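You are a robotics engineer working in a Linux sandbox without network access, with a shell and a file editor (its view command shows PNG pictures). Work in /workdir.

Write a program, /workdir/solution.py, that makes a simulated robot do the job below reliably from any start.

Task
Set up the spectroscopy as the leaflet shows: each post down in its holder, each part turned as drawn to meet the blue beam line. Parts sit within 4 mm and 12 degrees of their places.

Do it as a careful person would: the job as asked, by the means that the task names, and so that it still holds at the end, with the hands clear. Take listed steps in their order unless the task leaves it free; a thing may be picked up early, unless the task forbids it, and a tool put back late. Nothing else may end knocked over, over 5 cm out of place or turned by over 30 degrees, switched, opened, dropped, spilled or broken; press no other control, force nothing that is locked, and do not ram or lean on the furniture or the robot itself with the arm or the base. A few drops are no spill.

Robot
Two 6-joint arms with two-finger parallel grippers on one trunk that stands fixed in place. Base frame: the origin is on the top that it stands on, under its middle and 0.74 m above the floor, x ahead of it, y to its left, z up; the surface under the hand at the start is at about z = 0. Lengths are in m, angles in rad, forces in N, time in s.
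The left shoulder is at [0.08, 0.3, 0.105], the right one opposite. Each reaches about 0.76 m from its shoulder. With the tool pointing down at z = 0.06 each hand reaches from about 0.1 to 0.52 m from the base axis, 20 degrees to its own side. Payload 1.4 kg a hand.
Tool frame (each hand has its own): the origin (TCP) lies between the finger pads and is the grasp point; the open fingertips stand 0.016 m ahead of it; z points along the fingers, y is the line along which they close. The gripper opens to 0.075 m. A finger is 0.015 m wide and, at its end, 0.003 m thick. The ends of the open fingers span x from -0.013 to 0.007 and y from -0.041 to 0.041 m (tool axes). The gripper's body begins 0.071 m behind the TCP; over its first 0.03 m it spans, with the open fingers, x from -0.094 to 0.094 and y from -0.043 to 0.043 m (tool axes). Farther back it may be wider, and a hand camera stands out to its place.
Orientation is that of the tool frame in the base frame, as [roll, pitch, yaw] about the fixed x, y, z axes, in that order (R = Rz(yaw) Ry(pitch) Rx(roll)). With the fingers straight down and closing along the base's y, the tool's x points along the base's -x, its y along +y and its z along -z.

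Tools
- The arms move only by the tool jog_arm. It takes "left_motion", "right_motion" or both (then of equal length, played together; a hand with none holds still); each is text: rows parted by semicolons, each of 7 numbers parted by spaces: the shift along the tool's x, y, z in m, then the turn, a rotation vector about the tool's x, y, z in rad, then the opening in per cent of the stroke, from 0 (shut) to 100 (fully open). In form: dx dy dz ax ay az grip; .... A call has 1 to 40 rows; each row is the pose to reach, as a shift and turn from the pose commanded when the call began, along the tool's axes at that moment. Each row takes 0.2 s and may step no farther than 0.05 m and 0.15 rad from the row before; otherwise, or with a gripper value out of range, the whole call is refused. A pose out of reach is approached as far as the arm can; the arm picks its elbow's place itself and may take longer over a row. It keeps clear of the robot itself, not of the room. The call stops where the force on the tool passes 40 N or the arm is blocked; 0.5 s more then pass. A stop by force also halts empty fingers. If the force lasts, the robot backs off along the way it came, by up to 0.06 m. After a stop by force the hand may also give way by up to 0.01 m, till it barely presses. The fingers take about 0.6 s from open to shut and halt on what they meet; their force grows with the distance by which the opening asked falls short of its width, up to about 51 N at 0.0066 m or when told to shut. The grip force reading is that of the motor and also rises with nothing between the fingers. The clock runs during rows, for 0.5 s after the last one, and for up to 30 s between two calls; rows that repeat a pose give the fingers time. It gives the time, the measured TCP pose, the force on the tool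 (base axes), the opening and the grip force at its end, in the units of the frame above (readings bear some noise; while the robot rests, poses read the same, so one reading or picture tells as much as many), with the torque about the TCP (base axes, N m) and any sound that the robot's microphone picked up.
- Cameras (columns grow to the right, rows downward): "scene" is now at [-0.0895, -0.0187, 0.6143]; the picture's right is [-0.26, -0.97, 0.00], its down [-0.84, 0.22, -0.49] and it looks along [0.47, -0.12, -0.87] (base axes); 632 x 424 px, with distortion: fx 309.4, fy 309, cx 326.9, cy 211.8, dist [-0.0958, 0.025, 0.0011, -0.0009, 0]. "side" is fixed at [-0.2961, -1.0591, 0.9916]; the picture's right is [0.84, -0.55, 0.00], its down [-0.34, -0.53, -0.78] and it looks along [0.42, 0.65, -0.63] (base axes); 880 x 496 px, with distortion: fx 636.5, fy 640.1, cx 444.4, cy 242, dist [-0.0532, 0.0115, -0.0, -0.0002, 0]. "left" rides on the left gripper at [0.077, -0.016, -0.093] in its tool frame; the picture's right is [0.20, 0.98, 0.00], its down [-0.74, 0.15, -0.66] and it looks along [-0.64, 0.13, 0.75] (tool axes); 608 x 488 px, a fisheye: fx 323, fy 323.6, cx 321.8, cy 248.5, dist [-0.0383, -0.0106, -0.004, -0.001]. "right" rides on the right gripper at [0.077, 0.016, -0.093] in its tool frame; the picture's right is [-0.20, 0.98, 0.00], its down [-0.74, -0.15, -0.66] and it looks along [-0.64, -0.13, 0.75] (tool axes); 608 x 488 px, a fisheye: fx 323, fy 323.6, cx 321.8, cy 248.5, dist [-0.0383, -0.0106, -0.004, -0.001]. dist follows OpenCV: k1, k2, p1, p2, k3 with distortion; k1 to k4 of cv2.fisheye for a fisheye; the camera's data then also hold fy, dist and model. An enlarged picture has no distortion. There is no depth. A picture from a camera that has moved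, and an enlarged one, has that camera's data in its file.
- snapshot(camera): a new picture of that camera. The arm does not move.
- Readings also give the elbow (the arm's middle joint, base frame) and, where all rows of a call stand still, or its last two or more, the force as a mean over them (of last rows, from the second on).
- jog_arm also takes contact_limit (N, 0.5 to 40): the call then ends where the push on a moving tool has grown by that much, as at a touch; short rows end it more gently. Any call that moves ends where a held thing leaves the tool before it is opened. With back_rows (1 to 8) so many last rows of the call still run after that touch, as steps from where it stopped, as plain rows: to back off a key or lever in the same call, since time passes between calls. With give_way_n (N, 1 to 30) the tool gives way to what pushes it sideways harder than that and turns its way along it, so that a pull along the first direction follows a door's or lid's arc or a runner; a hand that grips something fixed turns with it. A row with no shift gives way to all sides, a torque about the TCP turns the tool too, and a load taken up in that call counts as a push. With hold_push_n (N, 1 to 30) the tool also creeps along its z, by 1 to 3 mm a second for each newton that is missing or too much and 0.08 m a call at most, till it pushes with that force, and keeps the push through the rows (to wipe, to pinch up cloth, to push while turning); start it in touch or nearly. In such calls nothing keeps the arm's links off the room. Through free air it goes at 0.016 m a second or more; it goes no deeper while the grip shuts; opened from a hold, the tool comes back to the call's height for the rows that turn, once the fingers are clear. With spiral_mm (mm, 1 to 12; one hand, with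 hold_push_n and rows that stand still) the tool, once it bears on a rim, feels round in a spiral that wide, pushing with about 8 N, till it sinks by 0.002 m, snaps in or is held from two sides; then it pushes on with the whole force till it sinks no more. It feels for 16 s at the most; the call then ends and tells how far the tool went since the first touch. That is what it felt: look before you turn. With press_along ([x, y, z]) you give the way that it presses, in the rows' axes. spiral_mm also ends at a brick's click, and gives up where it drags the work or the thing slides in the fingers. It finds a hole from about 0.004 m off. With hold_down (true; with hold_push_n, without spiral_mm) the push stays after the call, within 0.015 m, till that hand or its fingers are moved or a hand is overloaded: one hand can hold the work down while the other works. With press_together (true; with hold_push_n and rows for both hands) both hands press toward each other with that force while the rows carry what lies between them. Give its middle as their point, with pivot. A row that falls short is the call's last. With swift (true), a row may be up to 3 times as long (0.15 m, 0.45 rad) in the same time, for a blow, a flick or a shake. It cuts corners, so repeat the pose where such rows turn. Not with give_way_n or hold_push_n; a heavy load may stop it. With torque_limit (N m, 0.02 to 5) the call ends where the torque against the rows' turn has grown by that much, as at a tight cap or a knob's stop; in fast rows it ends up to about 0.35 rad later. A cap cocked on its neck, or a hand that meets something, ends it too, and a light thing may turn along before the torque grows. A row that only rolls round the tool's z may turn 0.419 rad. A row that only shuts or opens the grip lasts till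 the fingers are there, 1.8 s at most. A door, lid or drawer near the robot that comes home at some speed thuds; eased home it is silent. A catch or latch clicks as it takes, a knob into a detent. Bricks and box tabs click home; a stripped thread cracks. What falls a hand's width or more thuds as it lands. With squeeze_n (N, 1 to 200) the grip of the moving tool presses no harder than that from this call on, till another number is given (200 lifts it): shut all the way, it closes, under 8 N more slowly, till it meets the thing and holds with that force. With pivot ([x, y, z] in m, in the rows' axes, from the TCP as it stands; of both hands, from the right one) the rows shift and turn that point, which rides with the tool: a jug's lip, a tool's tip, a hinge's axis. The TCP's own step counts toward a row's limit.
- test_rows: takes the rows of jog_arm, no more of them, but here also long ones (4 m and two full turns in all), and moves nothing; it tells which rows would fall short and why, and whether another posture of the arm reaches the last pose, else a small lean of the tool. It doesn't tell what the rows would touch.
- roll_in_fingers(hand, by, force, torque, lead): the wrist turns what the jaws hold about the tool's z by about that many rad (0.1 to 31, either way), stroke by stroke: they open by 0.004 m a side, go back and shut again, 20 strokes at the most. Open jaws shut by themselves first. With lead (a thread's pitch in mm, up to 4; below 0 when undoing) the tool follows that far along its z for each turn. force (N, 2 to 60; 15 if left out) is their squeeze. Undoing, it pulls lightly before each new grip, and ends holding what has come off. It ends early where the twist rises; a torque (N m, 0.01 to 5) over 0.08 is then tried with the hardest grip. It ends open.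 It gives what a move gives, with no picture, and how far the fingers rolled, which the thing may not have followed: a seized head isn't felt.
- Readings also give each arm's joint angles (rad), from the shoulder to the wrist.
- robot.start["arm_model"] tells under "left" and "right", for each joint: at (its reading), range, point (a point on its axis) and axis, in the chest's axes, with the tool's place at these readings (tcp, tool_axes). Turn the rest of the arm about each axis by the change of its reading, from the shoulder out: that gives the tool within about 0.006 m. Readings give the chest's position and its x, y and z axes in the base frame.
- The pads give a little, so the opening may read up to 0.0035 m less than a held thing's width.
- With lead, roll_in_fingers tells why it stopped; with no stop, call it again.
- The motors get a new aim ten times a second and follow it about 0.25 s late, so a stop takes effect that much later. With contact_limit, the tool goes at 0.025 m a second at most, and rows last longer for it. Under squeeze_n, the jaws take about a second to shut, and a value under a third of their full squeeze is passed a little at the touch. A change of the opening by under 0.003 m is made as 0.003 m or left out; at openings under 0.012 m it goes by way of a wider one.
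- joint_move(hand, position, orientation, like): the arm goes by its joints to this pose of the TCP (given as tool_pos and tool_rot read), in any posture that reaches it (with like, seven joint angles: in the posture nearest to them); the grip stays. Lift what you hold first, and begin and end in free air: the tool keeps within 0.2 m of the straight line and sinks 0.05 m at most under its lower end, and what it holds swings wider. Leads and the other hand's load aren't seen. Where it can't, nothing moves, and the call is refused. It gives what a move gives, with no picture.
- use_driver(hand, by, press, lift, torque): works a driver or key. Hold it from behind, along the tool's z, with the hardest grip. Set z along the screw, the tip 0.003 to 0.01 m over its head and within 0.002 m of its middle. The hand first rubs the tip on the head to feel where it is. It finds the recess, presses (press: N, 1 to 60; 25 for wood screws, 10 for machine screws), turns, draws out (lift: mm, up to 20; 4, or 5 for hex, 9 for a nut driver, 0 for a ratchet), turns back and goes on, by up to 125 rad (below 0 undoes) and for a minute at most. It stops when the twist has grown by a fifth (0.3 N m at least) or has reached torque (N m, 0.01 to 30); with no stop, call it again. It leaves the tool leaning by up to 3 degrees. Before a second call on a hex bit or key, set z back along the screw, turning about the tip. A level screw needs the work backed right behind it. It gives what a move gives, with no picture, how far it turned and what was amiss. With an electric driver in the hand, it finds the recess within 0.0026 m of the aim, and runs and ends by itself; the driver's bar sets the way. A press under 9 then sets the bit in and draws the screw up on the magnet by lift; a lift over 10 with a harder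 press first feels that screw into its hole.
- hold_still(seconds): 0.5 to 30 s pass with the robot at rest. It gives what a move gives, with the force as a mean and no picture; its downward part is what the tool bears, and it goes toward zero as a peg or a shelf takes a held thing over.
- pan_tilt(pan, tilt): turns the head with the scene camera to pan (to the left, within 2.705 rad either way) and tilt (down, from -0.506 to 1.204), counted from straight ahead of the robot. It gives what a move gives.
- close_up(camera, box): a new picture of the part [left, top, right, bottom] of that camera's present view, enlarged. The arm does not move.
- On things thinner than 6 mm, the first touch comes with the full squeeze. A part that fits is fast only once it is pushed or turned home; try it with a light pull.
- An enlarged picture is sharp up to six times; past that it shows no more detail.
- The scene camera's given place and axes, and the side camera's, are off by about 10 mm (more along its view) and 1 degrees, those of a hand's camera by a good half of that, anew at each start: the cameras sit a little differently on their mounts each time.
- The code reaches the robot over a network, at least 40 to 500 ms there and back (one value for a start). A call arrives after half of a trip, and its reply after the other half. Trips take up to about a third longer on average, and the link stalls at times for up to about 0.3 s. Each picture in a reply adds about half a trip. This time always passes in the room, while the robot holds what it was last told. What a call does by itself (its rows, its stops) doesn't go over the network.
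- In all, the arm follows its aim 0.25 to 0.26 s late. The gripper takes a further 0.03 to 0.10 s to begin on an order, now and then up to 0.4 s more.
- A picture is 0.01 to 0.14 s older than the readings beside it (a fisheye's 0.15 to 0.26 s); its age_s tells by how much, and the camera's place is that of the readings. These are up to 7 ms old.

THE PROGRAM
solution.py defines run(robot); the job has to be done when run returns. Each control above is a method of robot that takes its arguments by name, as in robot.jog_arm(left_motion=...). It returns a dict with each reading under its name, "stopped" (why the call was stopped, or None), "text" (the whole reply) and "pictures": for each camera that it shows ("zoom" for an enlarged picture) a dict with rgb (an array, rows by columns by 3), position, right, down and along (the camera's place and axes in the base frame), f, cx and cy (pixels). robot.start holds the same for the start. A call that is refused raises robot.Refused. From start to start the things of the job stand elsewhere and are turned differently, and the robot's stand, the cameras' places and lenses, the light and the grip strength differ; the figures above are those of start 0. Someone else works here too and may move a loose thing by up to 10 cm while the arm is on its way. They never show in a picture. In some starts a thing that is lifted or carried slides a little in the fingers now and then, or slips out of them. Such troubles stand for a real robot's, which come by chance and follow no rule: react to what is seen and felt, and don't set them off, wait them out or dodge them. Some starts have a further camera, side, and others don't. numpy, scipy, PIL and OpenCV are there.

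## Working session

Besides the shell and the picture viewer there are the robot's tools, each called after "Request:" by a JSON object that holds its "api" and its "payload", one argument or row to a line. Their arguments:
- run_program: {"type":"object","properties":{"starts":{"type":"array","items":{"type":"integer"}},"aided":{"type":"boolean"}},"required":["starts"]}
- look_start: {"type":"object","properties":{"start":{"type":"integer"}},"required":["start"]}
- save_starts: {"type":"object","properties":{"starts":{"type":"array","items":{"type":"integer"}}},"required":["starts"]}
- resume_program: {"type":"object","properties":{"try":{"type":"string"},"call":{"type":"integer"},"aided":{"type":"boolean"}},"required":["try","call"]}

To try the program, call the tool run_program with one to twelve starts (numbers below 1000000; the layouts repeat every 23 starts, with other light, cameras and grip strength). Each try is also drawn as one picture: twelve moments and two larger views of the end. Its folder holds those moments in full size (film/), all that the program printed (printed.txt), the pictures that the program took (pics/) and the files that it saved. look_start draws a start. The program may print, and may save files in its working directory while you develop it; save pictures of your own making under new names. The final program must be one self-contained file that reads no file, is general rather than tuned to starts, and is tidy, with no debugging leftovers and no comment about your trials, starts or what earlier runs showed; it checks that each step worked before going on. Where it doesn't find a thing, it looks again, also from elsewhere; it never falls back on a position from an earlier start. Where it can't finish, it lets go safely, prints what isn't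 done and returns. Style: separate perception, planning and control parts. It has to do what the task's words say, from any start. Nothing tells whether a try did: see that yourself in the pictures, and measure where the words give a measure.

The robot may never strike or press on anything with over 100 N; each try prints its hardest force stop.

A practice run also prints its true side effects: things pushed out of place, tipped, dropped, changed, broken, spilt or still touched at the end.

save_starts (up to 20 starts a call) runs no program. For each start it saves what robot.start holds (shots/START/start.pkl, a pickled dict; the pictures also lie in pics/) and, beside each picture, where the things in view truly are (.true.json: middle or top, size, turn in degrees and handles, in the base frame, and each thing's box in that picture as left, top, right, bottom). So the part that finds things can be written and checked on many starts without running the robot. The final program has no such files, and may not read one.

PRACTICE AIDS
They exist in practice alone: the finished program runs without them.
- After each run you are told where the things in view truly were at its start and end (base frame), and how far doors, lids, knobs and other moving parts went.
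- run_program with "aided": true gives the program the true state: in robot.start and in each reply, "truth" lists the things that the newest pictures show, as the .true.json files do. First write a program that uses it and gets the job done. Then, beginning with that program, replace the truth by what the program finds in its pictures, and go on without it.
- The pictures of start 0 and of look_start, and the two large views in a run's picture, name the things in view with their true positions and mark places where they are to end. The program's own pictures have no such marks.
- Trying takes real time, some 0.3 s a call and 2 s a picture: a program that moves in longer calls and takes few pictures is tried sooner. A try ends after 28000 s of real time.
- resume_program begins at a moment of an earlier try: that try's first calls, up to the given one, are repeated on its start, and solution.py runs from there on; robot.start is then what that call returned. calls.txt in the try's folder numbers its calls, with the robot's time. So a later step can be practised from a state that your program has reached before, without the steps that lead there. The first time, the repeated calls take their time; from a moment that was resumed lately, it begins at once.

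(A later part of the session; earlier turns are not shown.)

Request:
{"api": "run_program", "payload": {
  "starts": [82,83,84,85,86,87,88,89]
}}

```text
start 82: the program ran to its end; ended at 1256 s after 672 calls; force stops 0; side effects: none; picture: runs/024_start82/film.png
truly, at the start (base frame, m): spectroscopy breadboard middle [0.31, -0.243, 0.028], turned -92.0 degrees; cell cradle middle [0.204, 0.074, 0.036], turned 127.0 degrees; red mirror middle [0.478, 0.182, 0.022], turned 94.0 degrees; cube table middle [0.49, 0.076, 0.035], turned 145.0 degrees; red mirror middle [0.161, -0.575, 0.022], turned -3.0 degrees; green detector middle [0.55, -0.637, 0.053], turned 15.0 degrees; blue collimator middle [0.083, -0.104, 0.046], turned -100.0 degrees; gold waveplate middle [0.437, -0.053, 0.048], turned 104.0 degrees; black iris middle [0.151, -0.413, 0.051], turned -33.0 degrees; red mirror middle [0.334, -0.383, 0.046], turned -179.0 degrees; polarising cube middle [0.301, -0.639, 0.01], turned -2.0 degrees; vapour cell middle [0.516, -0.549, 0.013], turned 94.0 degrees; heater jacket middle [0.381, -0.672, 0.016], turned -30.0 degrees; spectroscopy leaflet middle [0.611, -0.201, 0.133], turned -95.0 degrees; optics stand middle [0.408, -0.517, 0.013], turned -90.0 degrees; optics stand middle [0.375, 0.035, 0.013], turned -90.0 degrees
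truly, at the end (base frame, m): spectroscopy breadboard middle [0.31, -0.243, 0.028], turned -92.0 degrees; cell cradle middle [0.383, -0.203, 0.061], turned 89.0 degrees; red mirror middle [0.399, -0.371, 0.074], turned -137.0 degrees; cube table middle [0.381, -0.287, 0.061], turned 178.0 degrees; red mirror middle [0.215, -0.366, 0.074], turned 133.0 degrees; green detector middle [0.312, -0.285, 0.078], turned 89.0 degrees; blue collimator middle [0.242, -0.122, 0.072], turned -1.0 degrees; gold waveplate middle [0.239, -0.203, 0.074], turned 178.0 degrees; black iris middle [0.237, -0.279, 0.076], turned 178.0 degrees; red mirror middle [0.386, -0.112, 0.074], turned -2.0 degrees; polarising cube middle [0.381, -0.287, 0.101], turned -92.0 degrees; vapour cell middle [0.384, -0.203, 0.102], turned -91.0 degrees; heater jacket middle [0.384, -0.203, 0.103], turned 90.0 degrees
All parts are set up.

start 83: the program ran to its end; ended at 1990 s after 899 calls; force stops 1, the hardest at 40 N; side effects: none; picture: runs/024_start83/film.png
truly, at the start (base frame, m): spectroscopy breadboard middle [0.243, 0.077, 0.028], turned -91.0 degrees; cell cradle middle [0.214, 0.324, 0.036], turned -160.0 degrees; red mirror middle [0.592, 0.344, 0.022], turned -11.0 degrees; cube table middle [0.38, 0.488, 0.035], turned 96.0 degrees; red mirror middle [0.198, -0.253, 0.022], turned -30.0 degrees; green detector middle [0.324, -0.436, 0.053], turned 8.0 degrees; blue collimator middle [0.268, 0.459, 0.046], turned -103.0 degrees; gold waveplate middle [0.406, 0.158, 0.048], turned 106.0 degrees; black iris middle [0.433, -0.352, 0.051], turned 161.0 degrees; red mirror middle [0.54, -0.246, 0.026], turned 64.0 degrees; polarising cube middle [0.416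, -0.066, 0.01], turned -3.0 degrees; vapour cell middle [0.434, 0.042, 0.013], turned 85.0 degrees; heater jacket middle [0.207, -0.131, 0.016], turned 150.0 degrees; optics stand middle [0.375, 0.335, 0.013], turned -90.0 degrees; optics stand middle [0.408, -0.217, 0.013], turned -90.0 degrees; cell rest middle [0.29, -0.225, 0.007], turned -90.0 degrees
truly, at the end (base frame, m): spectroscopy breadboard middle [0.243, 0.077, 0.028], turned -91.0 degrees; cell cradle middle [0.315, 0.118, 0.061], turned -90.0 degrees; red mirror middle [0.333, -0.049, 0.074], turned -135.0 degrees; cube table middle [0.314, 0.034, 0.061], turned 0.0 degrees; red mirror middle [0.317, 0.209, 0.074], turned -1.0 degrees; green detector middle [0.245, 0.035, 0.078], turned 89.0 degrees; blue collimator middle [0.172, 0.197, 0.072], turned -2.0 degrees; gold waveplate middle [0.171, 0.116, 0.074], turned 179.0 degrees; black iris middle [0.17, 0.04, 0.076], turned 180.0 degrees; red mirror middle [0.149, -0.047, 0.074], turned 134.0 degrees; polarising cube middle [0.314, 0.034, 0.101], turned -90.0 degrees; vapour cell middle [0.315, 0.118, 0.102], turned 90.0 degrees; heater jacket middle [0.315, 0.118, 0.103], turned 90.0 degrees; optics stand middle [0.375, 0.335, 0.013], turned -90.0 degrees
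the mirror slipped out of the fingers
All parts are set up.

start 84: the program ran to its end; ended at 1524 s after 882 calls; force stops 0; side effects: none; picture: runs/024_start84/film.png
truly, at the start (base frame, m): spectroscopy breadboard middle [0.307, 0.077, 0.028], turned -91.0 degrees; cell cradle middle [0.451, 0.329, 0.04], turned -89.0 degrees; red mirror middle [0.344, 0.492, 0.022], turned -171.0 degrees; cube table middle [0.472, 0.194, 0.035], turned -92.0 degrees; red mirror middle [0.196, -0.252, 0.022], turned -170.0 degrees; green detector middle [0.204, -0.152, 0.053], turned -100.0 degrees; blue collimator middle [0.621, 0.373, 0.046], turned -49.0 degrees; gold waveplate middle [0.524, 0.332, 0.048], turned 168.0 degrees; black iris middle [0.303, -0.345, 0.051], turned 98.0 degrees; red mirror middle [0.194, -0.385, 0.022], turned 59.0 degrees; polarising cube middle [0.456, -0.078, 0.01], turned -81.0 degrees; vapour cell middle [0.296, -0.217, 0.02], turned -116.0 degrees; heater jacket middle [0.109, -0.127, 0.016], turned 38.0 degrees; optics stand middle [0.371, 0.328, 0.013], turned -89.0 degrees; optics stand middle [0.408, -0.217, 0.013], turned -90.0 degrees; cell rest middle [0.296, -0.217, 0.007], turned -116.0 degrees
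truly, at the end (base frame, m): spectroscopy breadboard middle [0.307, 0.077, 0.028], turned -91.0 degrees; cell cradle middle [0.38, 0.118, 0.061], turned 90.0 degrees; red mirror middle [0.397, -0.049, 0.074], turned -135.0 degrees; cube table middle [0.378, 0.034, 0.061], turned -91.0 degrees; red mirror middle [0.213, -0.046, 0.074], turned 135.0 degrees; green detector middle [0.309, 0.035, 0.078], turned 89.0 degrees; blue collimator middle [0.237, 0.197, 0.072], turned -1.0 degrees; gold waveplate middle [0.236, 0.116, 0.074], turned 179.0 degrees; black iris middle [0.234, 0.04, 0.076], turned -180.0 degrees; red mirror middle [0.381, 0.209, 0.074], turned -1.0 degrees; polarising cube middle [0.379, 0.034, 0.101], turned -91.0 degrees; vapour cell middle [0.381, 0.118, 0.103], turned 90.0 degrees; heater jacket middle [0.381, 0.118, 0.104], turned -90.0 degrees; optics stand middle [0.371, 0.328, 0.013], turned -89.0 degrees
the mirror did not go in
the cell is not where it was
the fingers did not close on the cell as they should
the fingers did not close on the cell as they should
the fingers did not close on the cell as they should
All parts are set up.

start 85: the program ran to its end; ended at 1390 s after 840 calls; force stops 0; side effects: none; picture: runs/024_start85/film.png
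truly, at the start (base frame, m): spectroscopy breadboard middle [0.265, 0.141, 0.028], turned 177.0 degrees; cell cradle middle [0.188, 0.53, 0.036], turned -26.0 degrees; red mirror middle [0.54, 0.455, 0.022], turned -136.0 degrees; cube table middle [0.292, 0.616, 0.035], turned -160.0 degrees; red mirror middle [0.161, -0.069, 0.022], turned -66.0 degrees; green detector middle [0.419, -0.024, 0.053], turned 173.0 degrees; blue collimator middle [0.455, 0.517, 0.046], turned 91.0 degrees; black iris middle [0.264, -0.334, 0.051], turned 29.0 degrees; red mirror middle [0.292, -0.04, 0.022], turned 116.0 degrees; polarising cube middle [0.34, -0.22, 0.01], turned 28.0 degrees; vapour cell middle [0.471, 0.168, 0.013], turned 113.0 degrees; heater jacket middle [0.565, -0.161, 0.016], turned 97.0 degrees; optics stand middle [0.375, 0.435, 0.013], turned -90.0 degrees; optics stand middle [0.408, -0.117, 0.013], turned -90.0 degrees; cell rest middle [0.29, -0.125, 0.007], turned -90.0 degrees; spectroscopy leaflet middle [0.613, 0.143, 0.133], turned -91.0 degrees
truly, at the end (base frame, m): spectroscopy breadboard middle [0.265, 0.141, 0.028], turned 177.0 degrees; cell cradle middle [0.303, 0.066, 0.061], turned 177.0 degrees; red mirror middle [0.146, 0.239, 0.074], turned 42.0 degrees; cube table middle [0.22, 0.071, 0.061], turned 177.0 degrees; red mirror middle [0.395, 0.062, 0.074], turned -93.0 degrees; green detector middle [0.223, 0.14, 0.078], turned -3.0 degrees; blue collimator middle [0.388, 0.206, 0.072], turned -92.0 degrees; gold waveplate middle [0.307, 0.21, 0.074], turned -93.0 degrees; black iris middle [0.231, 0.214, 0.076], turned -93.0 degrees; red mirror middle [0.136, 0.055, 0.074], turned 131.0 degrees; polarising cube middle [0.22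, 0.071, 0.101], turned 177.0 degrees; vapour cell middle [0.304, 0.067, 0.102], turned 177.0 degrees; heater jacket middle [0.304, 0.067, 0.103], turned -3.0 degrees
the arm would come too near the robot at the waveplate
the arm would come too near the robot at the waveplate
the waveplate lies differently than planned for
the waveplate is not where it was
the waveplate slipped out of the fingers
All parts are set up.

start 86: the program ran to its end; ended at 1183 s after 670 calls; force stops 0; side effects: none; picture: runs/024_start86/film.png
truly, at the start (base frame, m): spectroscopy breadboard middle [0.303, -0.183, 0.028], turned 6.0 degrees; cell cradle middle [0.174, -0.008, 0.036], turned -179.0 degrees; red mirror middle [0.342, 0.166, 0.022], turned -33.0 degrees; cube table middle [0.427, 0.155, 0.035], turned -70.0 degrees; red mirror middle [0.124, -0.491, 0.022], turned 25.0 degrees; green detector middle [0.16, -0.357, 0.053], turned -25.0 degrees; blue collimator middle [0.2, 0.128, 0.046], turned -28.0 degrees; gold waveplate middle [0.561, -0.067, 0.048], turned 62.0 degrees; black iris middle [0.23, -0.518, 0.051], turned 37.0 degrees; red mirror middle [0.256, -0.627, 0.022], turned 8.0 degrees; polarising cube middle [0.425, -0.657, 0.01], turned 68.0 degrees; vapour cell middle [0.299, -0.36, 0.013], turned 8.0 degrees; heater jacket middle [0.541, -0.619, 0.016], turned -169.0 degrees; spectroscopy leaflet middle [0.611, -0.328, 0.133], turned -95.0 degrees; optics stand middle [0.408, -0.517, 0.013], turned -90.0 degrees; cell rest middle [0.29, -0.525, 0.007], turned -90.0 degrees
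truly, at the end (base frame, m): spectroscopy breadboard middle [0.303, -0.183, 0.028], turned 6.0 degrees; cell cradle middle [0.253, -0.116, 0.061], turned -173.0 degrees; red mirror middle [0.438, -0.26, 0.074], turned -128.0 degrees; cube table middle [0.337, -0.106, 0.061], turned -172.0 degrees; red mirror middle [0.162, -0.126, 0.074], turned 96.0 degrees; green detector middle [0.345, -0.176, 0.078], turned -174.0 degrees; blue collimator middle [0.193, -0.268, 0.072], turned 97.0 degrees; gold waveplate middle [0.273, -0.259, 0.074], turned 96.0 degrees; black iris middle [0.349, -0.25, 0.076], turned 97.0 degrees; red mirror middle [0.417, -0.077, 0.074], turned -39.0 degrees; polarising cube middle [0.337, -0.106, 0.101], turned -172.0 degrees; vapour cell middle [0.253, -0.116, 0.101], turned 6.0 degrees; heater jacket middle [0.254, -0.117, 0.103], turned -173.0 degrees
the hand was stopped on its way to the mirror
All parts are set up.

start 87: the program ran to its end; ended at 2773 s after 1433 calls; force stops 1, the hardest at 43 N; side effects: none; picture: runs/024_start87/film.png
truly, at the start (base frame, m): spectroscopy breadboard middle [0.372, 0.256, 0.028], turned -90.0 degrees; cell cradle middle [0.588, 0.546, 0.036], turned 3.0 degrees; red mirror middle [0.435, 0.671, 0.022], turned -171.0 degrees; cube table middle [0.207, 0.178, 0.035], turned -153.0 degrees; red mirror middle [0.357, -0.144, 0.022], turned -50.0 degrees; green detector middle [0.443, 0.053, 0.053], turned -32.0 degrees; blue collimator middle [0.149, 0.573, 0.046], turned 81.0 degrees; gold waveplate middle [0.451, 0.452, 0.048], turned 130.0 degrees; black iris middle [0.292, 0.06, 0.051], turned 131.0 degrees; red mirror middle [0.119, 0.03, 0.022], turned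 -61.0 degrees; polarising cube middle [0.103, -0.107, 0.01], turned -138.0 degrees; vapour cell middle [0.28, -0.039, 0.02], turned -99.0 degrees; heater jacket middle [0.141, -0.229, 0.016], turned 147.0 degrees; spectroscopy leaflet middle [0.619, 0.288, 0.133], turned -91.0 degrees; optics stand middle [0.375, 0.535, 0.013], turned -90.0 degrees; optics stand middle [0.408, -0.017, 0.013], turned -90.0 degrees
truly, at the end (base frame, m): spectroscopy breadboard middle [0.372, 0.256, 0.028], turned -90.0 degrees; cell cradle middle [0.444, 0.298, 0.061], turned 92.0 degrees; red mirror middle [0.28, 0.131, 0.074], turned 128.0 degrees; cube table middle [0.444, 0.214, 0.061], turned 93.0 degrees; red mirror middle [0.444, 0.389, 0.074], turned 0.0 degrees; green detector middle [0.374, 0.214, 0.078], turned 90.0 degrees; blue collimator middle [0.3, 0.375, 0.072], turned 0.0 degrees; gold waveplate middle [0.3, 0.294, 0.074], turned -180.0 degrees; black iris middle [0.3, 0.218, 0.076], turned -180.0 degrees; red mirror middle [0.464, 0.131, 0.074], turned -135.0 degrees; polarising cube middle [0.444, 0.214, 0.101], turned -87.0 degrees; vapour cell middle [0.445, 0.298, 0.103], turned -88.0 degrees; heater jacket middle [0.445, 0.298, 0.104], turned -88.0 degrees
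the mirror lies differently than planned for
the cell is not where it was
the hand was stopped on its way to the mirror
the jacket is not where it was
the cube is not where it was
the cube is not where it was
All parts are set up.

start 88: the program ran to its end; ended at 1461 s after 790 calls; force stops 0; side effects: none; picture: runs/024_start88/film.png
truly, at the start (base frame, m): spectroscopy breadboard middle [0.265, -0.086, 0.028], turned -89.0 degrees; cell cradle middle [0.405, 0.185, 0.04], turned -90.0 degrees; red mirror middle [0.519, 0.277, 0.022], turned 108.0 degrees; cube table middle [0.125, 0.115, 0.035], turned -164.0 degrees; red mirror middle [0.456, -0.518, 0.022], turned -114.0 degrees; green detector middle [0.094, -0.443, 0.053], turned -146.0 degrees; blue collimator middle [0.139, 0.201, 0.046], turned 105.0 degrees; gold waveplate middle [0.238, 0.315, 0.048], turned 52.0 degrees; black iris middle [0.226, -0.302, 0.051], turned 7.0 degrees; red mirror middle [0.4, -0.409, 0.053], turned -90.0 degrees; polarising cube middle [0.422, -0.27, 0.01], turned 51.0 degrees; vapour cell middle [0.173, -0.485, 0.013], turned 166.0 degrees; heater jacket middle [0.567, -0.288, 0.016], turned 124.0 degrees; optics stand middle [0.358, -0.368, 0.013], turned -90.0 degrees; optics stand middle [0.325, 0.185, 0.013], turned -90.0 degrees; cell rest middle [0.24, -0.375, 0.007], turned -90.0 degrees
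truly, at the end (base frame, m): spectroscopy breadboard middle [0.265, -0.086, 0.028], turned -89.0 degrees; cell cradle middle [0.337, -0.043, 0.061], turned -89.0 degrees; red mirror middle [0.175, -0.212, 0.074], turned 136.0 degrees; cube table middle [0.338, -0.127, 0.061], turned -93.0 degrees; red mirror middle [0.359, -0.209, 0.074], turned -134.0 degrees; green detector middle [0.269, -0.128, 0.078], turned 91.0 degrees; blue collimator middle [0.192, 0.032, 0.072], turned 1.0 degrees; gold waveplate middle [0.193, -0.049, 0.074], turned 1.0 degrees; black iris middle [0.194, -0.125, 0.076], turned -179.0 degrees; red mirror middle [0.335, 0.048, 0.074], turned 1.0 degrees; polarising cube middle [0.338, -0.127, 0.101], turned 87.0 degrees; vapour cell middle [0.338, -0.042, 0.103], turned -89.0 degrees; heater jacket middle [0.338, -0.043, 0.104], turned -89.0 degrees; optics stand middle [0.357, -0.368, 0.013], turned -90.0 degrees
the arm can't follow the line
the jacket lies differently than planned for
All parts are set up.

start 89: the program ran to its end; ended at 1639 s after 994 calls; force stops 0; side effects: none; picture: runs/024_start89/film.png
truly, at the start (base frame, m): spectroscopy breadboard middle [0.304, 0.15, 0.028], turned -129.0 degrees; cell cradle middle [0.192, 0.482, 0.036], turned -74.0 degrees; red mirror middle [0.472, 0.481, 0.052], turned 4.0 degrees; cube table middle [0.644, 0.41, 0.035], turned 162.0 degrees; red mirror middle [0.391, -0.264, 0.022], turned 159.0 degrees; green detector middle [0.55, -0.123, 0.053], turned 1.0 degrees; blue collimator middle [0.312, 0.542, 0.046], turned 179.0 degrees; gold waveplate middle [0.182, 0.398, 0.048], turned -29.0 degrees; black iris middle [0.198, -0.282, 0.051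], turned -88.0 degrees; red mirror middle [0.56, -0.247, 0.022], turned -20.0 degrees; polarising cube middle [0.126, -0.069, 0.01], turned 41.0 degrees; vapour cell middle [0.155, -0.179, 0.013], turned 140.0 degrees; heater jacket middle [0.305, -0.225, 0.016], turned 0.0 degrees; optics stand middle [0.408, -0.117, 0.013], turned -90.0 degrees; optics stand middle [0.375, 0.435, 0.013], turned -90.0 degrees; cell rest middle [0.29, -0.125, 0.007], turned -90.0 degrees
truly, at the end (base frame, m): spectroscopy breadboard middle [0.304, 0.15, 0.028], turned -129.0 degrees; cell cradle middle [0.387, 0.137, 0.061], turned 52.0 degrees; red mirror middle [0.444, 0.208, 0.074], turned -39.0 degrees; cube table middle [0.644, 0.41, 0.035], turned 162.0 degrees; red mirror middle [0.154, 0.111, 0.074], turned 95.0 degrees; green detector middle [0.28, 0.116, 0.078], turned 51.0 degrees; blue collimator middle [0.324, 0.288, 0.072], turned -40.0 degrees; gold waveplate middle [0.272, 0.225, 0.074], turned -39.0 degrees; black iris middle [0.224, 0.166, 0.076], turned -39.0 degrees; red mirror middle [0.297, -0.005, 0.074], turned -174.0 degrees; polarising cube middle [0.126, -0.069, 0.01], turned 41.0 degrees; vapour cell middle [0.387, 0.137, 0.102], turned -129.0 degrees; heater jacket middle [0.387, 0.137, 0.103], turned 52.0 degrees
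there is no room for the fingers at the cube table
there is no room for the fingers at the cube table
there is no room for the fingers at the cube table
there is no room for the fingers at the cube table
there is no room for the fingers at the cube table
there is no room for the fingers at the cube table
there is no room for the fingers at the cube table
there is no room for the fingers at the cube table
there is no room for the fingers at the cube table
there is no room for the fingers at the cube table
there is no room for the fingers at the cube table
there is no room for the fingers at the cube table
there is no room for the fingers at the cube table
there is no room for the fingers at the cube table
there is no room for the fingers at the cube table
there is no room for the fingers at the cube table
the jacket lies differently than planned for
Not done: cube table, cube
```

```bash
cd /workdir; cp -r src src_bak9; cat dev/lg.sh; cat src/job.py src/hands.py
```

```text
#!/bin/bash
# lg.sh run from-pattern lines : log without moves
grep -v " mv \|cand\|calshot\|dots\|registered\|holders" /workdir/runs/$1/log.txt | grep -A ${3:-30} -m1 "$2" | cut -c1-${W:-150}
from hands import *
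#--
# ======================================================================
# The job
# ======================================================================

TRIES_PER_STEP = 16
EASY = 13.0


def distance_to(points, point):
    """Distance from a point to the nearest of the points, seen from above."""
    return np.linalg.norm((np.array(points) - point)[:, :2], axis=1).min()


class Job:
    def __init__(self, robot):
        self.scout = Scout(robot)
        self.world, self.arms, self.hands = self.scout.world, self.scout.arms, Hands(self.scout)
        self.accepted, self.shunned, self.tries = set(), [], dict.fromkeys(STEPS, 0)

    def is_done(self, name):
        """Whether a step is met. Once it was, or after many tries, the task's own limits are enough."""
        lenient = name in self.accepted or self.tries[name] > TRIES_PER_STEP // 3
        return part_of(self.world, name, 1.5 if lenient else 1.0) is not None

    def planner(self, part, ignored=()):
        shunned = [entry for kind, *entry in self.shunned if kind is part.kind]
        return Planner(self.world, self.arms, self.scout.space, part, shunned, ignored)

    def spare_parts(self, name):
        """The parts that no other step has taken."""
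        taken = [part_of(self.world, other, 1.5) for other in STEPS if other != name]
        return [part for part in self.world.parts if part not in taken]

    def plan(self, name):
        """The cost of a step, the part to take for it, and that part's transfers."""
        parts = [part for part in self.spare_parts(name) if part.kind is STEPS[name][0]]
        goals, best = goals_of(self.world, name), (np.inf, None, [])
        planners = [self.planner(part) for part in [part for part in parts if part.held] or parts]
        for thorough, planner in [(thorough, planner) for thorough in (False, True) for planner in planners]:
            if not thorough or best[0] > EASY:
                cost, transfers = planner.plan(goals, thorough)
                best = min(best, (cost, planner.part, transfers), key=lambda plan: plan[0])
        trace('plan', name, best)
        return best

    def plan_aside(self, part, points):
        """A plan for leaving a part somewhere else, well away from the points."""
        planner = self.planner(part)
        places = [place for place in planner.spare_places() if distance_to(points, place.pose[:3, 3]) > 0.15]
        transfers = planner.leave(places)
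        return sum(transfer.cost for transfer in transfers) if transfers else np.inf, part, transfers

    def plan_room(self, name):
        """A plan for moving aside a part that is in the way of a step, a loose one if that will do."""
        spare, goals = self.spare_parts(name), goals_of(self.world, name)
        for others in (spare, self.world.parts):
            for part in (part for part in spare if part.kind is STEPS[name][0]):
                ends = [part.centre, goals[0].pose[:3, 3]]
                near = sorted((other for other in others if other is not part and other not in goals[0].carriers
                               and distance_to(ends, other.centre) < 0.14),
                              key=lambda other: distance_to(ends, other.centre))[:4]
                for group in [[other] for other in near] + [near[:count] for count in range(2, len(near) + 1)]:
                    for other in group if self.planner(part, group).plan(goals, True)[1] else ():
                        if (plan := self.plan_aside(other, ends))[2]:
                            trace('plan', 'room for ' + name, plan)
                            return plan
        return np.inf, None, []

    def forestall(self):
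        """Moves aside, while there is room, any part that those set up before it would hem in."""
        world, seats = self.world, [holder.centre for holder in self.world.holders]
        for part in [part for part in world.parts if distance_to(seats, part.centre) < 0.14]:
            last = max(number for number, step in enumerate(STEPS.values()) if step[0] is part.kind)
            world.foreseen = [Thing(kind.shape, goals_of(world, name)[0].pose)
                              for name, (kind, _, _) in list(STEPS.items())[:last] if kind.has_post]
            later, world.foreseen = self.planner(part).cost_of_picking(), []
            if later > 7 and part in world.parts:
                cost, _, transfers = self.plan_aside(part, seats)
                trace('plan', 'early %s, later %.1f, now' % (part.kind.name, later), (cost, part, transfers))
                if later > cost + 3:
                    self.attempt(part, transfers[0])
                    self.set_down()

    def attempt(self, part, transfer):
        """Makes a transfer, and puts right what is known of the table if it fails."""
        try:
            self.hands.carry_out(part, transfer)
        except Trouble as trouble:
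            print(trouble)
            arm = transfer.arm
            tool = transfer.target.pose @ inverse(arm.hold) if arm.held else part.pose @ transfer.grasp.tool
            self.shunned.append((part.kind, arm, tool, trouble.cost))
            if isinstance(trouble, Lost):
                self.scout.find_again(trouble.part)
            if isinstance(trouble, BoardInDoubt):
                self.scout.find_board_again()

    def set_down(self):
        """Frees the hands: what they hold goes back to where it came from, or to any free place."""
        for arm in self.arms:
            for _ in range(5):
                if arm.held:
                    planner, source = self.planner(arm.held), self.hands.source
                    blindly = Transfer(arm, arm.grasp, None, source, [arm.hold_width + 10 * MM] * 2)
                    self.attempt(arm.held, (planner.leave([source] + planner.spare_places()) or [blindly])[0])

    def do_step(self, name, limit):
        """Works at a step for as long as there is a plan for it that costs less than the limit."""
        failures, self.scout.board_confirmed = 0, False
        while not self.is_done(name) and goals_of(self.world, name) and self.tries[name] < TRIES_PER_STEP:
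            cost, part, transfers = self.plan(name)
            holding = any(arm.held for arm in self.arms)
            if not transfers and not holding and limit == np.inf:
                cost, part, transfers = self.plan_room(name)
            if not holding and not cost < limit:
                break
            self.tries[name] += 1
            if transfers:
                self.attempt(part, transfers[0])
            failures = failures + 1 if any(arm.held for arm in self.arms) else 0
            if failures > 3 or not transfers or part.kind is not STEPS[name][0]:
                self.set_down()
        self.set_down()
        if self.is_done(name):
            self.accepted.add(name)

    def do_stage(self, names):
        """Does the steps of one of the leaflet's pictures. A hard one waits till the others have made room."""
        for limit, doubting in ((EASY + 6, False), (100.0, True), (np.inf, False), (np.inf, True), (np.inf, False)):
            for name in names:
                try:
                    self.do_step(name, limit)
                    if doubting and not self.is_done(name) and goals_of(self.world, name):
                        self.scout.look_again([part for part in self.spare_parts(name) if part.kind is STEPS[name][0]],
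                                              limit == np.inf)
                        self.do_step(name, limit)
                except Trouble as trouble:
                    print(trouble)
                    self.tries[name] += 1

    def run(self):
        self.scout.survey()
        self.forestall()
        for _ in range(3):
            for names in STAGES:
                self.do_stage(names)
            self.scout.review()
            if all(map(self.is_done, STEPS)):
                break

    def finish(self):
        """Lets go of everything and takes the hands clear."""
        if self.world.plate:
            self.set_down()
        for arm in self.arms:
            self.scout.park(arm)


def run(robot):
    job = Job(robot)
    for phase in (job.run, job.finish):
        try:
            phase()
        except Exception as error:
            trace('error')
            print(f"Could not go on: {error}")
    undone = [name for name in STEPS if job.world.plate is None or not job.is_done(name)]
    print("Not done: " + ", ".join(undone) if undone else "All parts are set up.")
from scout import *
#--
# ======================================================================
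# Control: picking up and putting down
# ======================================================================

def scatter(spread_x, spread_y, count):
    """Shifts to try, the likeliest first, on a honeycomb so close that one of them finds the way in."""
    shifts = np.array([(x + y % 2 / 2, 0.8 * y, 0) for x in range(-6, 7) for y in range(-4, 5)]) * 1.8 * MM
    return shifts[np.argsort(np.hypot(shifts[:, 0] / spread_x, shifts[:, 1] / spread_y), kind="stable")[:count]]


# For each seat: how deep it is, the height under which a part is surely in, and the shifts to try from its rim.
# Their x runs along the camera's line of sight, or along the cradle.
POST_SEAT = HOLDER_TOP - HOLDER_FLOOR, 25.5 * MM, scatter(1.5, 1, 23)
SEATS = {"cube": (5 * MM, 2.4 * MM, scatter(3.5, 1, 25)),
         "cell": (10 * MM, 4 * MM, np.outer([0, 3, -3, 0, 6, -6], X) * MM),
         "jacket": (11 * MM, 4.5 * MM, np.outer([0, 1, -1, 0, 2, -2, 1, -1, 3, -3, 4, -4], X) * MM)}


class Hands:
    def __init__(self, scout):
        self.scout, self.world, self.source = scout, scout.world, None

    def lookout(self, arm, part, grasp):
        """Joint angles near a grasp, with room to spare, from which the hand sees the part."""
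        space, tool = self.scout.space(arm), part.pose @ grasp.tool
        backed, margins = arm.model.solve(np.array([tool @ pose(-Z * back) for back in (BACK, 0.06, 0.08)]))
        usable = (margins >= min(margins[0], 0.05)) & (np.abs(backed - backed[0]).max(1) < 0.6)
        options = np.array([lift(q, height) for q in backed[usable] for height in (0, 0.02, 0.04)
                            for lift in (space.hoisted, space.raised)])
        points = apply(part.pose, part.shape.hull_points)
        merits = [arm.share_in_sight(q, points) - 0.2 * np.abs(q - backed[0]).max() for q in options]
        return options[np.argmax(ramp(space.clearance(options, arm.opening), -0.02, 0.025) * 3 + merits)]

    def pick(self, arm, part, grasp, place, opening):
        """Closes the fingers on a part, steering by the hand's camera."""
        scout, planned, name = self.scout, part.pose, part.kind.name
        arm.opening = opening
        scout.go(arm, self.lookout(arm, part, grasp))
        for shift, back in ((5 * MM, BACK), (1.5 * MM, 0.0)):
            scout.inspect(arm, part, shift)
            part.pose = nearest_twin(part, planned)
            target = part.pose @ grasp.tool
            distance, angle = gap(target, planned @ grasp.tool)
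            if distance > 15 * MM or angle > 0.2:
                raise Changed(f"the {name} lies differently than planned for")
            q, margins = arm.solve(np.array([target @ pose(-Z * way) for way in np.linspace(0, BACK, 4)]))
            if margins.min() < 0 or scout.space(arm, [part], place.carriers).gaps(q, opening)[0].min() < 0.5 * MM:
                raise Trouble(f"there is no room for the fingers at the {name}")
            if not arm.permits(q[::-1]):
                raise Barred(f"the arm would come too near the robot at the {name}")
            if not arm.straight(target @ pose(-Z * back), 0.4 if back else 0.25):
                raise Trouble(f"the hand was stopped on its way to the {name}")
            arm.settle(target @ pose(-Z * back), PAD, 3 * MM if back else 1.2 * MM)
        hold = inverse(arm.tool) @ part.pose
        arm.grip(0.0, squeeze_n=part.kind.squeeze)
        trace('closed', arm, part, grasp, target)
        if abs(arm.width - grasp.width) > 5.5 * MM:
            self.let_go(arm, opening)
            part.information = belief(part.pose, 4 * MM, 0.1)[1]
            raise Trouble(f"the fingers did not close on the {name} as they should")
        arm.take(part, grasp, squared(hold, grasp))
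        self.source = place

    def lift(self, arm, place):
        """Draws the held part straight up out of its place, and checks that it came along."""
        in_bore = arm.held.kind.has_post and arm.held.pose[2, 2] > 0.95
        arm.straight(shifted(arm.tool, Z * place.lift), 0.2 if in_bore else 0.3, trembling=in_bore)
        self.check_in_hand(arm, self.scout.look(arm, place.pose[:3, 3]))

    def check_in_hand(self, arm, view):
        """Measures how the part sits in the fingers, in which it may have slid."""
        arm.check_hold()
        part, tool = arm.held, arm.tool
        blockers, expected = self.world.things(but=[part]) + arm.fingers(), tool @ arm.first_hold
        closing, on_pad = tool[:3, 1], apply(tool, PAD)

        def axes_with(direction):
            aside = unit(np.cross(closing, direction))
            return np.c_[aside, closing, np.cross(aside, closing)]

        steady = belief(expected, np.array([1.2, 0.5, 1.9]) * MM, 0.014, axes_with(on_pad - view.pose[:3, 3]))
        where = fit_pose(view, part.shape, tool @ arm.hold, [steady], blockers, 3 * MM)[0]
        trace('steady', likeness(view, part.shape, where, blockers)[0])
        falling = axes_with(-Z)
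        sliding = belief(expected, np.array([3, 1, 8]) * MM, (0.03, 0.3, 0.03), falling)
        starts = [shifted(turned_about(expected, on_pad, turn(closing * angle)), falling[:, 2] * drop * MM)
                  for angle in (-0.5, -0.25, 0, 0.25, 0.5) for drop in (0, 6, 12)]
        if slid := rival_fit(view, part.shape, where, starts, sliding, blockers):
            where, arm.first_hold = slid[0], inverse(tool) @ slid[0]
        score = likeness(view, part.shape, where, blockers)[0]
        trace('inhand', arm, view, where, bool(slid), score)
        if score > 0.15:
            arm.hold = inverse(tool) @ where
        part.pose = tool @ arm.hold

    def watch(self, arm, place, learning=False):
        """Looks at the held part and at where it goes."""
        view = self.scout.look(arm, place.pose[:3, 3], learning)
        self.check_in_hand(arm, view)
        if place.final or place.holder is not None:
            self.scout.check_board(arm, view)
        if place.carriers and place.final:
            carrier, height = place.carriers[0], place.pose[2, 3]
            on_carrier = inverse(carrier.pose) @ place.pose
            upright = Thing(carrier.shape, pose(carrier.pose[:3, 3], turn(Z * heading(carrier.pose))), carrier.kind)
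            upright.pose[:, 3] = in_holder(self.world, holder_of(self.world, carrier), 0)[:, 3]
            upright.information = belief(upright.pose, (MM, MM, 0.5 * MM), (0.012, 0.012, 0.15))[1]
            score, in_sight, again = refit(view, upright, self.world.things(but=[carrier]) + arm.fingers(), 0.5 * MM)
            trace('update', view, carrier, again, score, in_sight)
            if score > SEEN:
                carrier.pose = again.pose
                place.pose = carrier.pose @ on_carrier
                place.pose[2, 3] = height

    def put(self, arm, place, opening):
        """Takes the held part to a place and lowers it into it, feeling for the way in where it stands on a rim."""
        part, in_seat = arm.held, place.holder is not None or place.final
        depth, inside, shifts = SEATS.get(part.kind.name, POST_SEAT) if in_seat else (0.0, np.inf, np.zeros((1, 3)))

        def tool_at(height, shift=0.0):
            return shifted(place.pose, Z * height + shift) @ inverse(arm.hold)

        q, margins = arm.model.solve(np.array([tool_at(place.lift), tool_at(0)]))
        if margins.min() < 0:
            raise Changed(f"the place is out of reach with the {part.kind.name} as it is held")
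        self.scout.go(arm, q[0], place.carriers)
        self.watch(arm, place, learning=True)
        sight = part.centre - (arm.tool @ arm.model.camera)[:3, 3]
        axes = turn(Z * (np.arctan2(sight[1], sight[0]) if shifts[:, 1].any() else heading(place.pose)))
        heights = []
        for number, shift in enumerate(shifts @ axes.T):
            above = depth + (3 * MM if in_seat else 7 * MM)
            far = gap(arm.tool, tool_at(above, shift))
            arm.straight(tool_at(above, shift))
            if number or far[1] > 0.04 or in_seat:
                self.watch(arm, place)
            arm.settle(tool_at(above, shift), arm.hold[:3, 3], 0.6 * MM)
            heights.append(self.lower(arm, place, inside - 5.5 * MM if in_seat else -2.5 * MM, shift))
            if heights[-1] < max(inside, np.median(heights) - 3 * MM):
                break
        else:
            arm.straight(tool_at(place.lift))
            raise BoardInDoubt(f"the {part.kind.name} did not go in")
        self.press_home(arm, place, opening, shift)

    def lower(self, arm, place, height, shift=0.0):
        """Aims the held part at a height over a place. Gives the height that it gets to."""
        arm.straight(shifted(place.pose, Z * height + shift) @ inverse(arm.hold), 0.15, touching=True, trembling=True)
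        arm.check_hold()
        error = pose_error(arm.tool @ arm.hold, place.pose, np.zeros(3))
        trace('down', arm, height, error)
        return error[2]

    def press_home(self, arm, place, opening, shift=0.0):
        """Lowers the held part till it bears on its place, and lets go."""
        part = arm.held
        for height in np.array([-2.5, -5.5, -8.5]) * MM:
            reached = self.lower(arm, place, height, shift)
            if height + 1.5 * MM < reached < (np.inf if place.holder is None else 2 * MM):
                break
        seated = place.holder is not None or place.final
        part.pose = place.pose
        part.information = (seated_information(part) if seated else
                            belief(part.pose, (3 * MM, 3 * MM, 0.5 * MM), 0.05)[1])
        arm.follow([arm.q], touching=True, calm=False)
        self.let_go(arm, opening)

    def swing(self, arm, place, angle, opening):
        """Turns the held part where it stands in its holder."""
        axis = place.pose[:3, 3]
        angle += wrap(heading(place.pose) - heading(arm.tool @ arm.hold) - angle)
        turns = np.linspace(0, angle, int(abs(angle) / 0.15) + 2)[1:]
        if not arm.along([turned_about(arm.tool, axis, turn(Z * a)) for a in turns], 0.6, touching=True):
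            arm.check_hold()
            short = heading(arm.tool @ arm.hold) - heading(place.pose)
            place = Place(turned_about(place.pose, axis, turn(Z * short)), holder=place.holder)
        self.press_home(arm, place, opening)

    def let_go(self, arm, opening):
        arm.release()
        arm.grip(opening)
        arm.back_off(BACK)

    def carry_out(self, part, transfer):
        """Makes one transfer and looks at what came of it."""
        arm, riders = transfer.arm, self.world.riders(part)
        opening = min(transfer.openings[1], transfer.grasp.width + 12 * MM)
        if arm.held is None:
            self.pick(arm, part, transfer.grasp, transfer.source, transfer.openings[0])
            if transfer.swing is None:
                self.lift(arm, transfer.source)
        if transfer.swing is None:
            self.put(arm, transfer.target, opening)
        else:
            before = part.pose
            self.swing(arm, transfer.target, transfer.swing, opening)
            for rider in riders:
                rider.pose = part.pose @ inverse(before) @ rider.pose
        self.scout.inspect(arm, part, 1.5 * MM)
        if transfer.target.final and misfit(part, transfer.target.pose) > 0.9:
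            self.scout.find_near(part)


def squared(hold, grasp):
    """A part's pose in the tool frame, once the closing fingers have centred and aligned it."""
    pad = apply(hold @ grasp.tool, PAD)
    hold = turned_about(hold, pad, turn_between((hold @ grasp.tool)[:3, 1], Y))
    return shifted(hold, -Y * pad[1])
```

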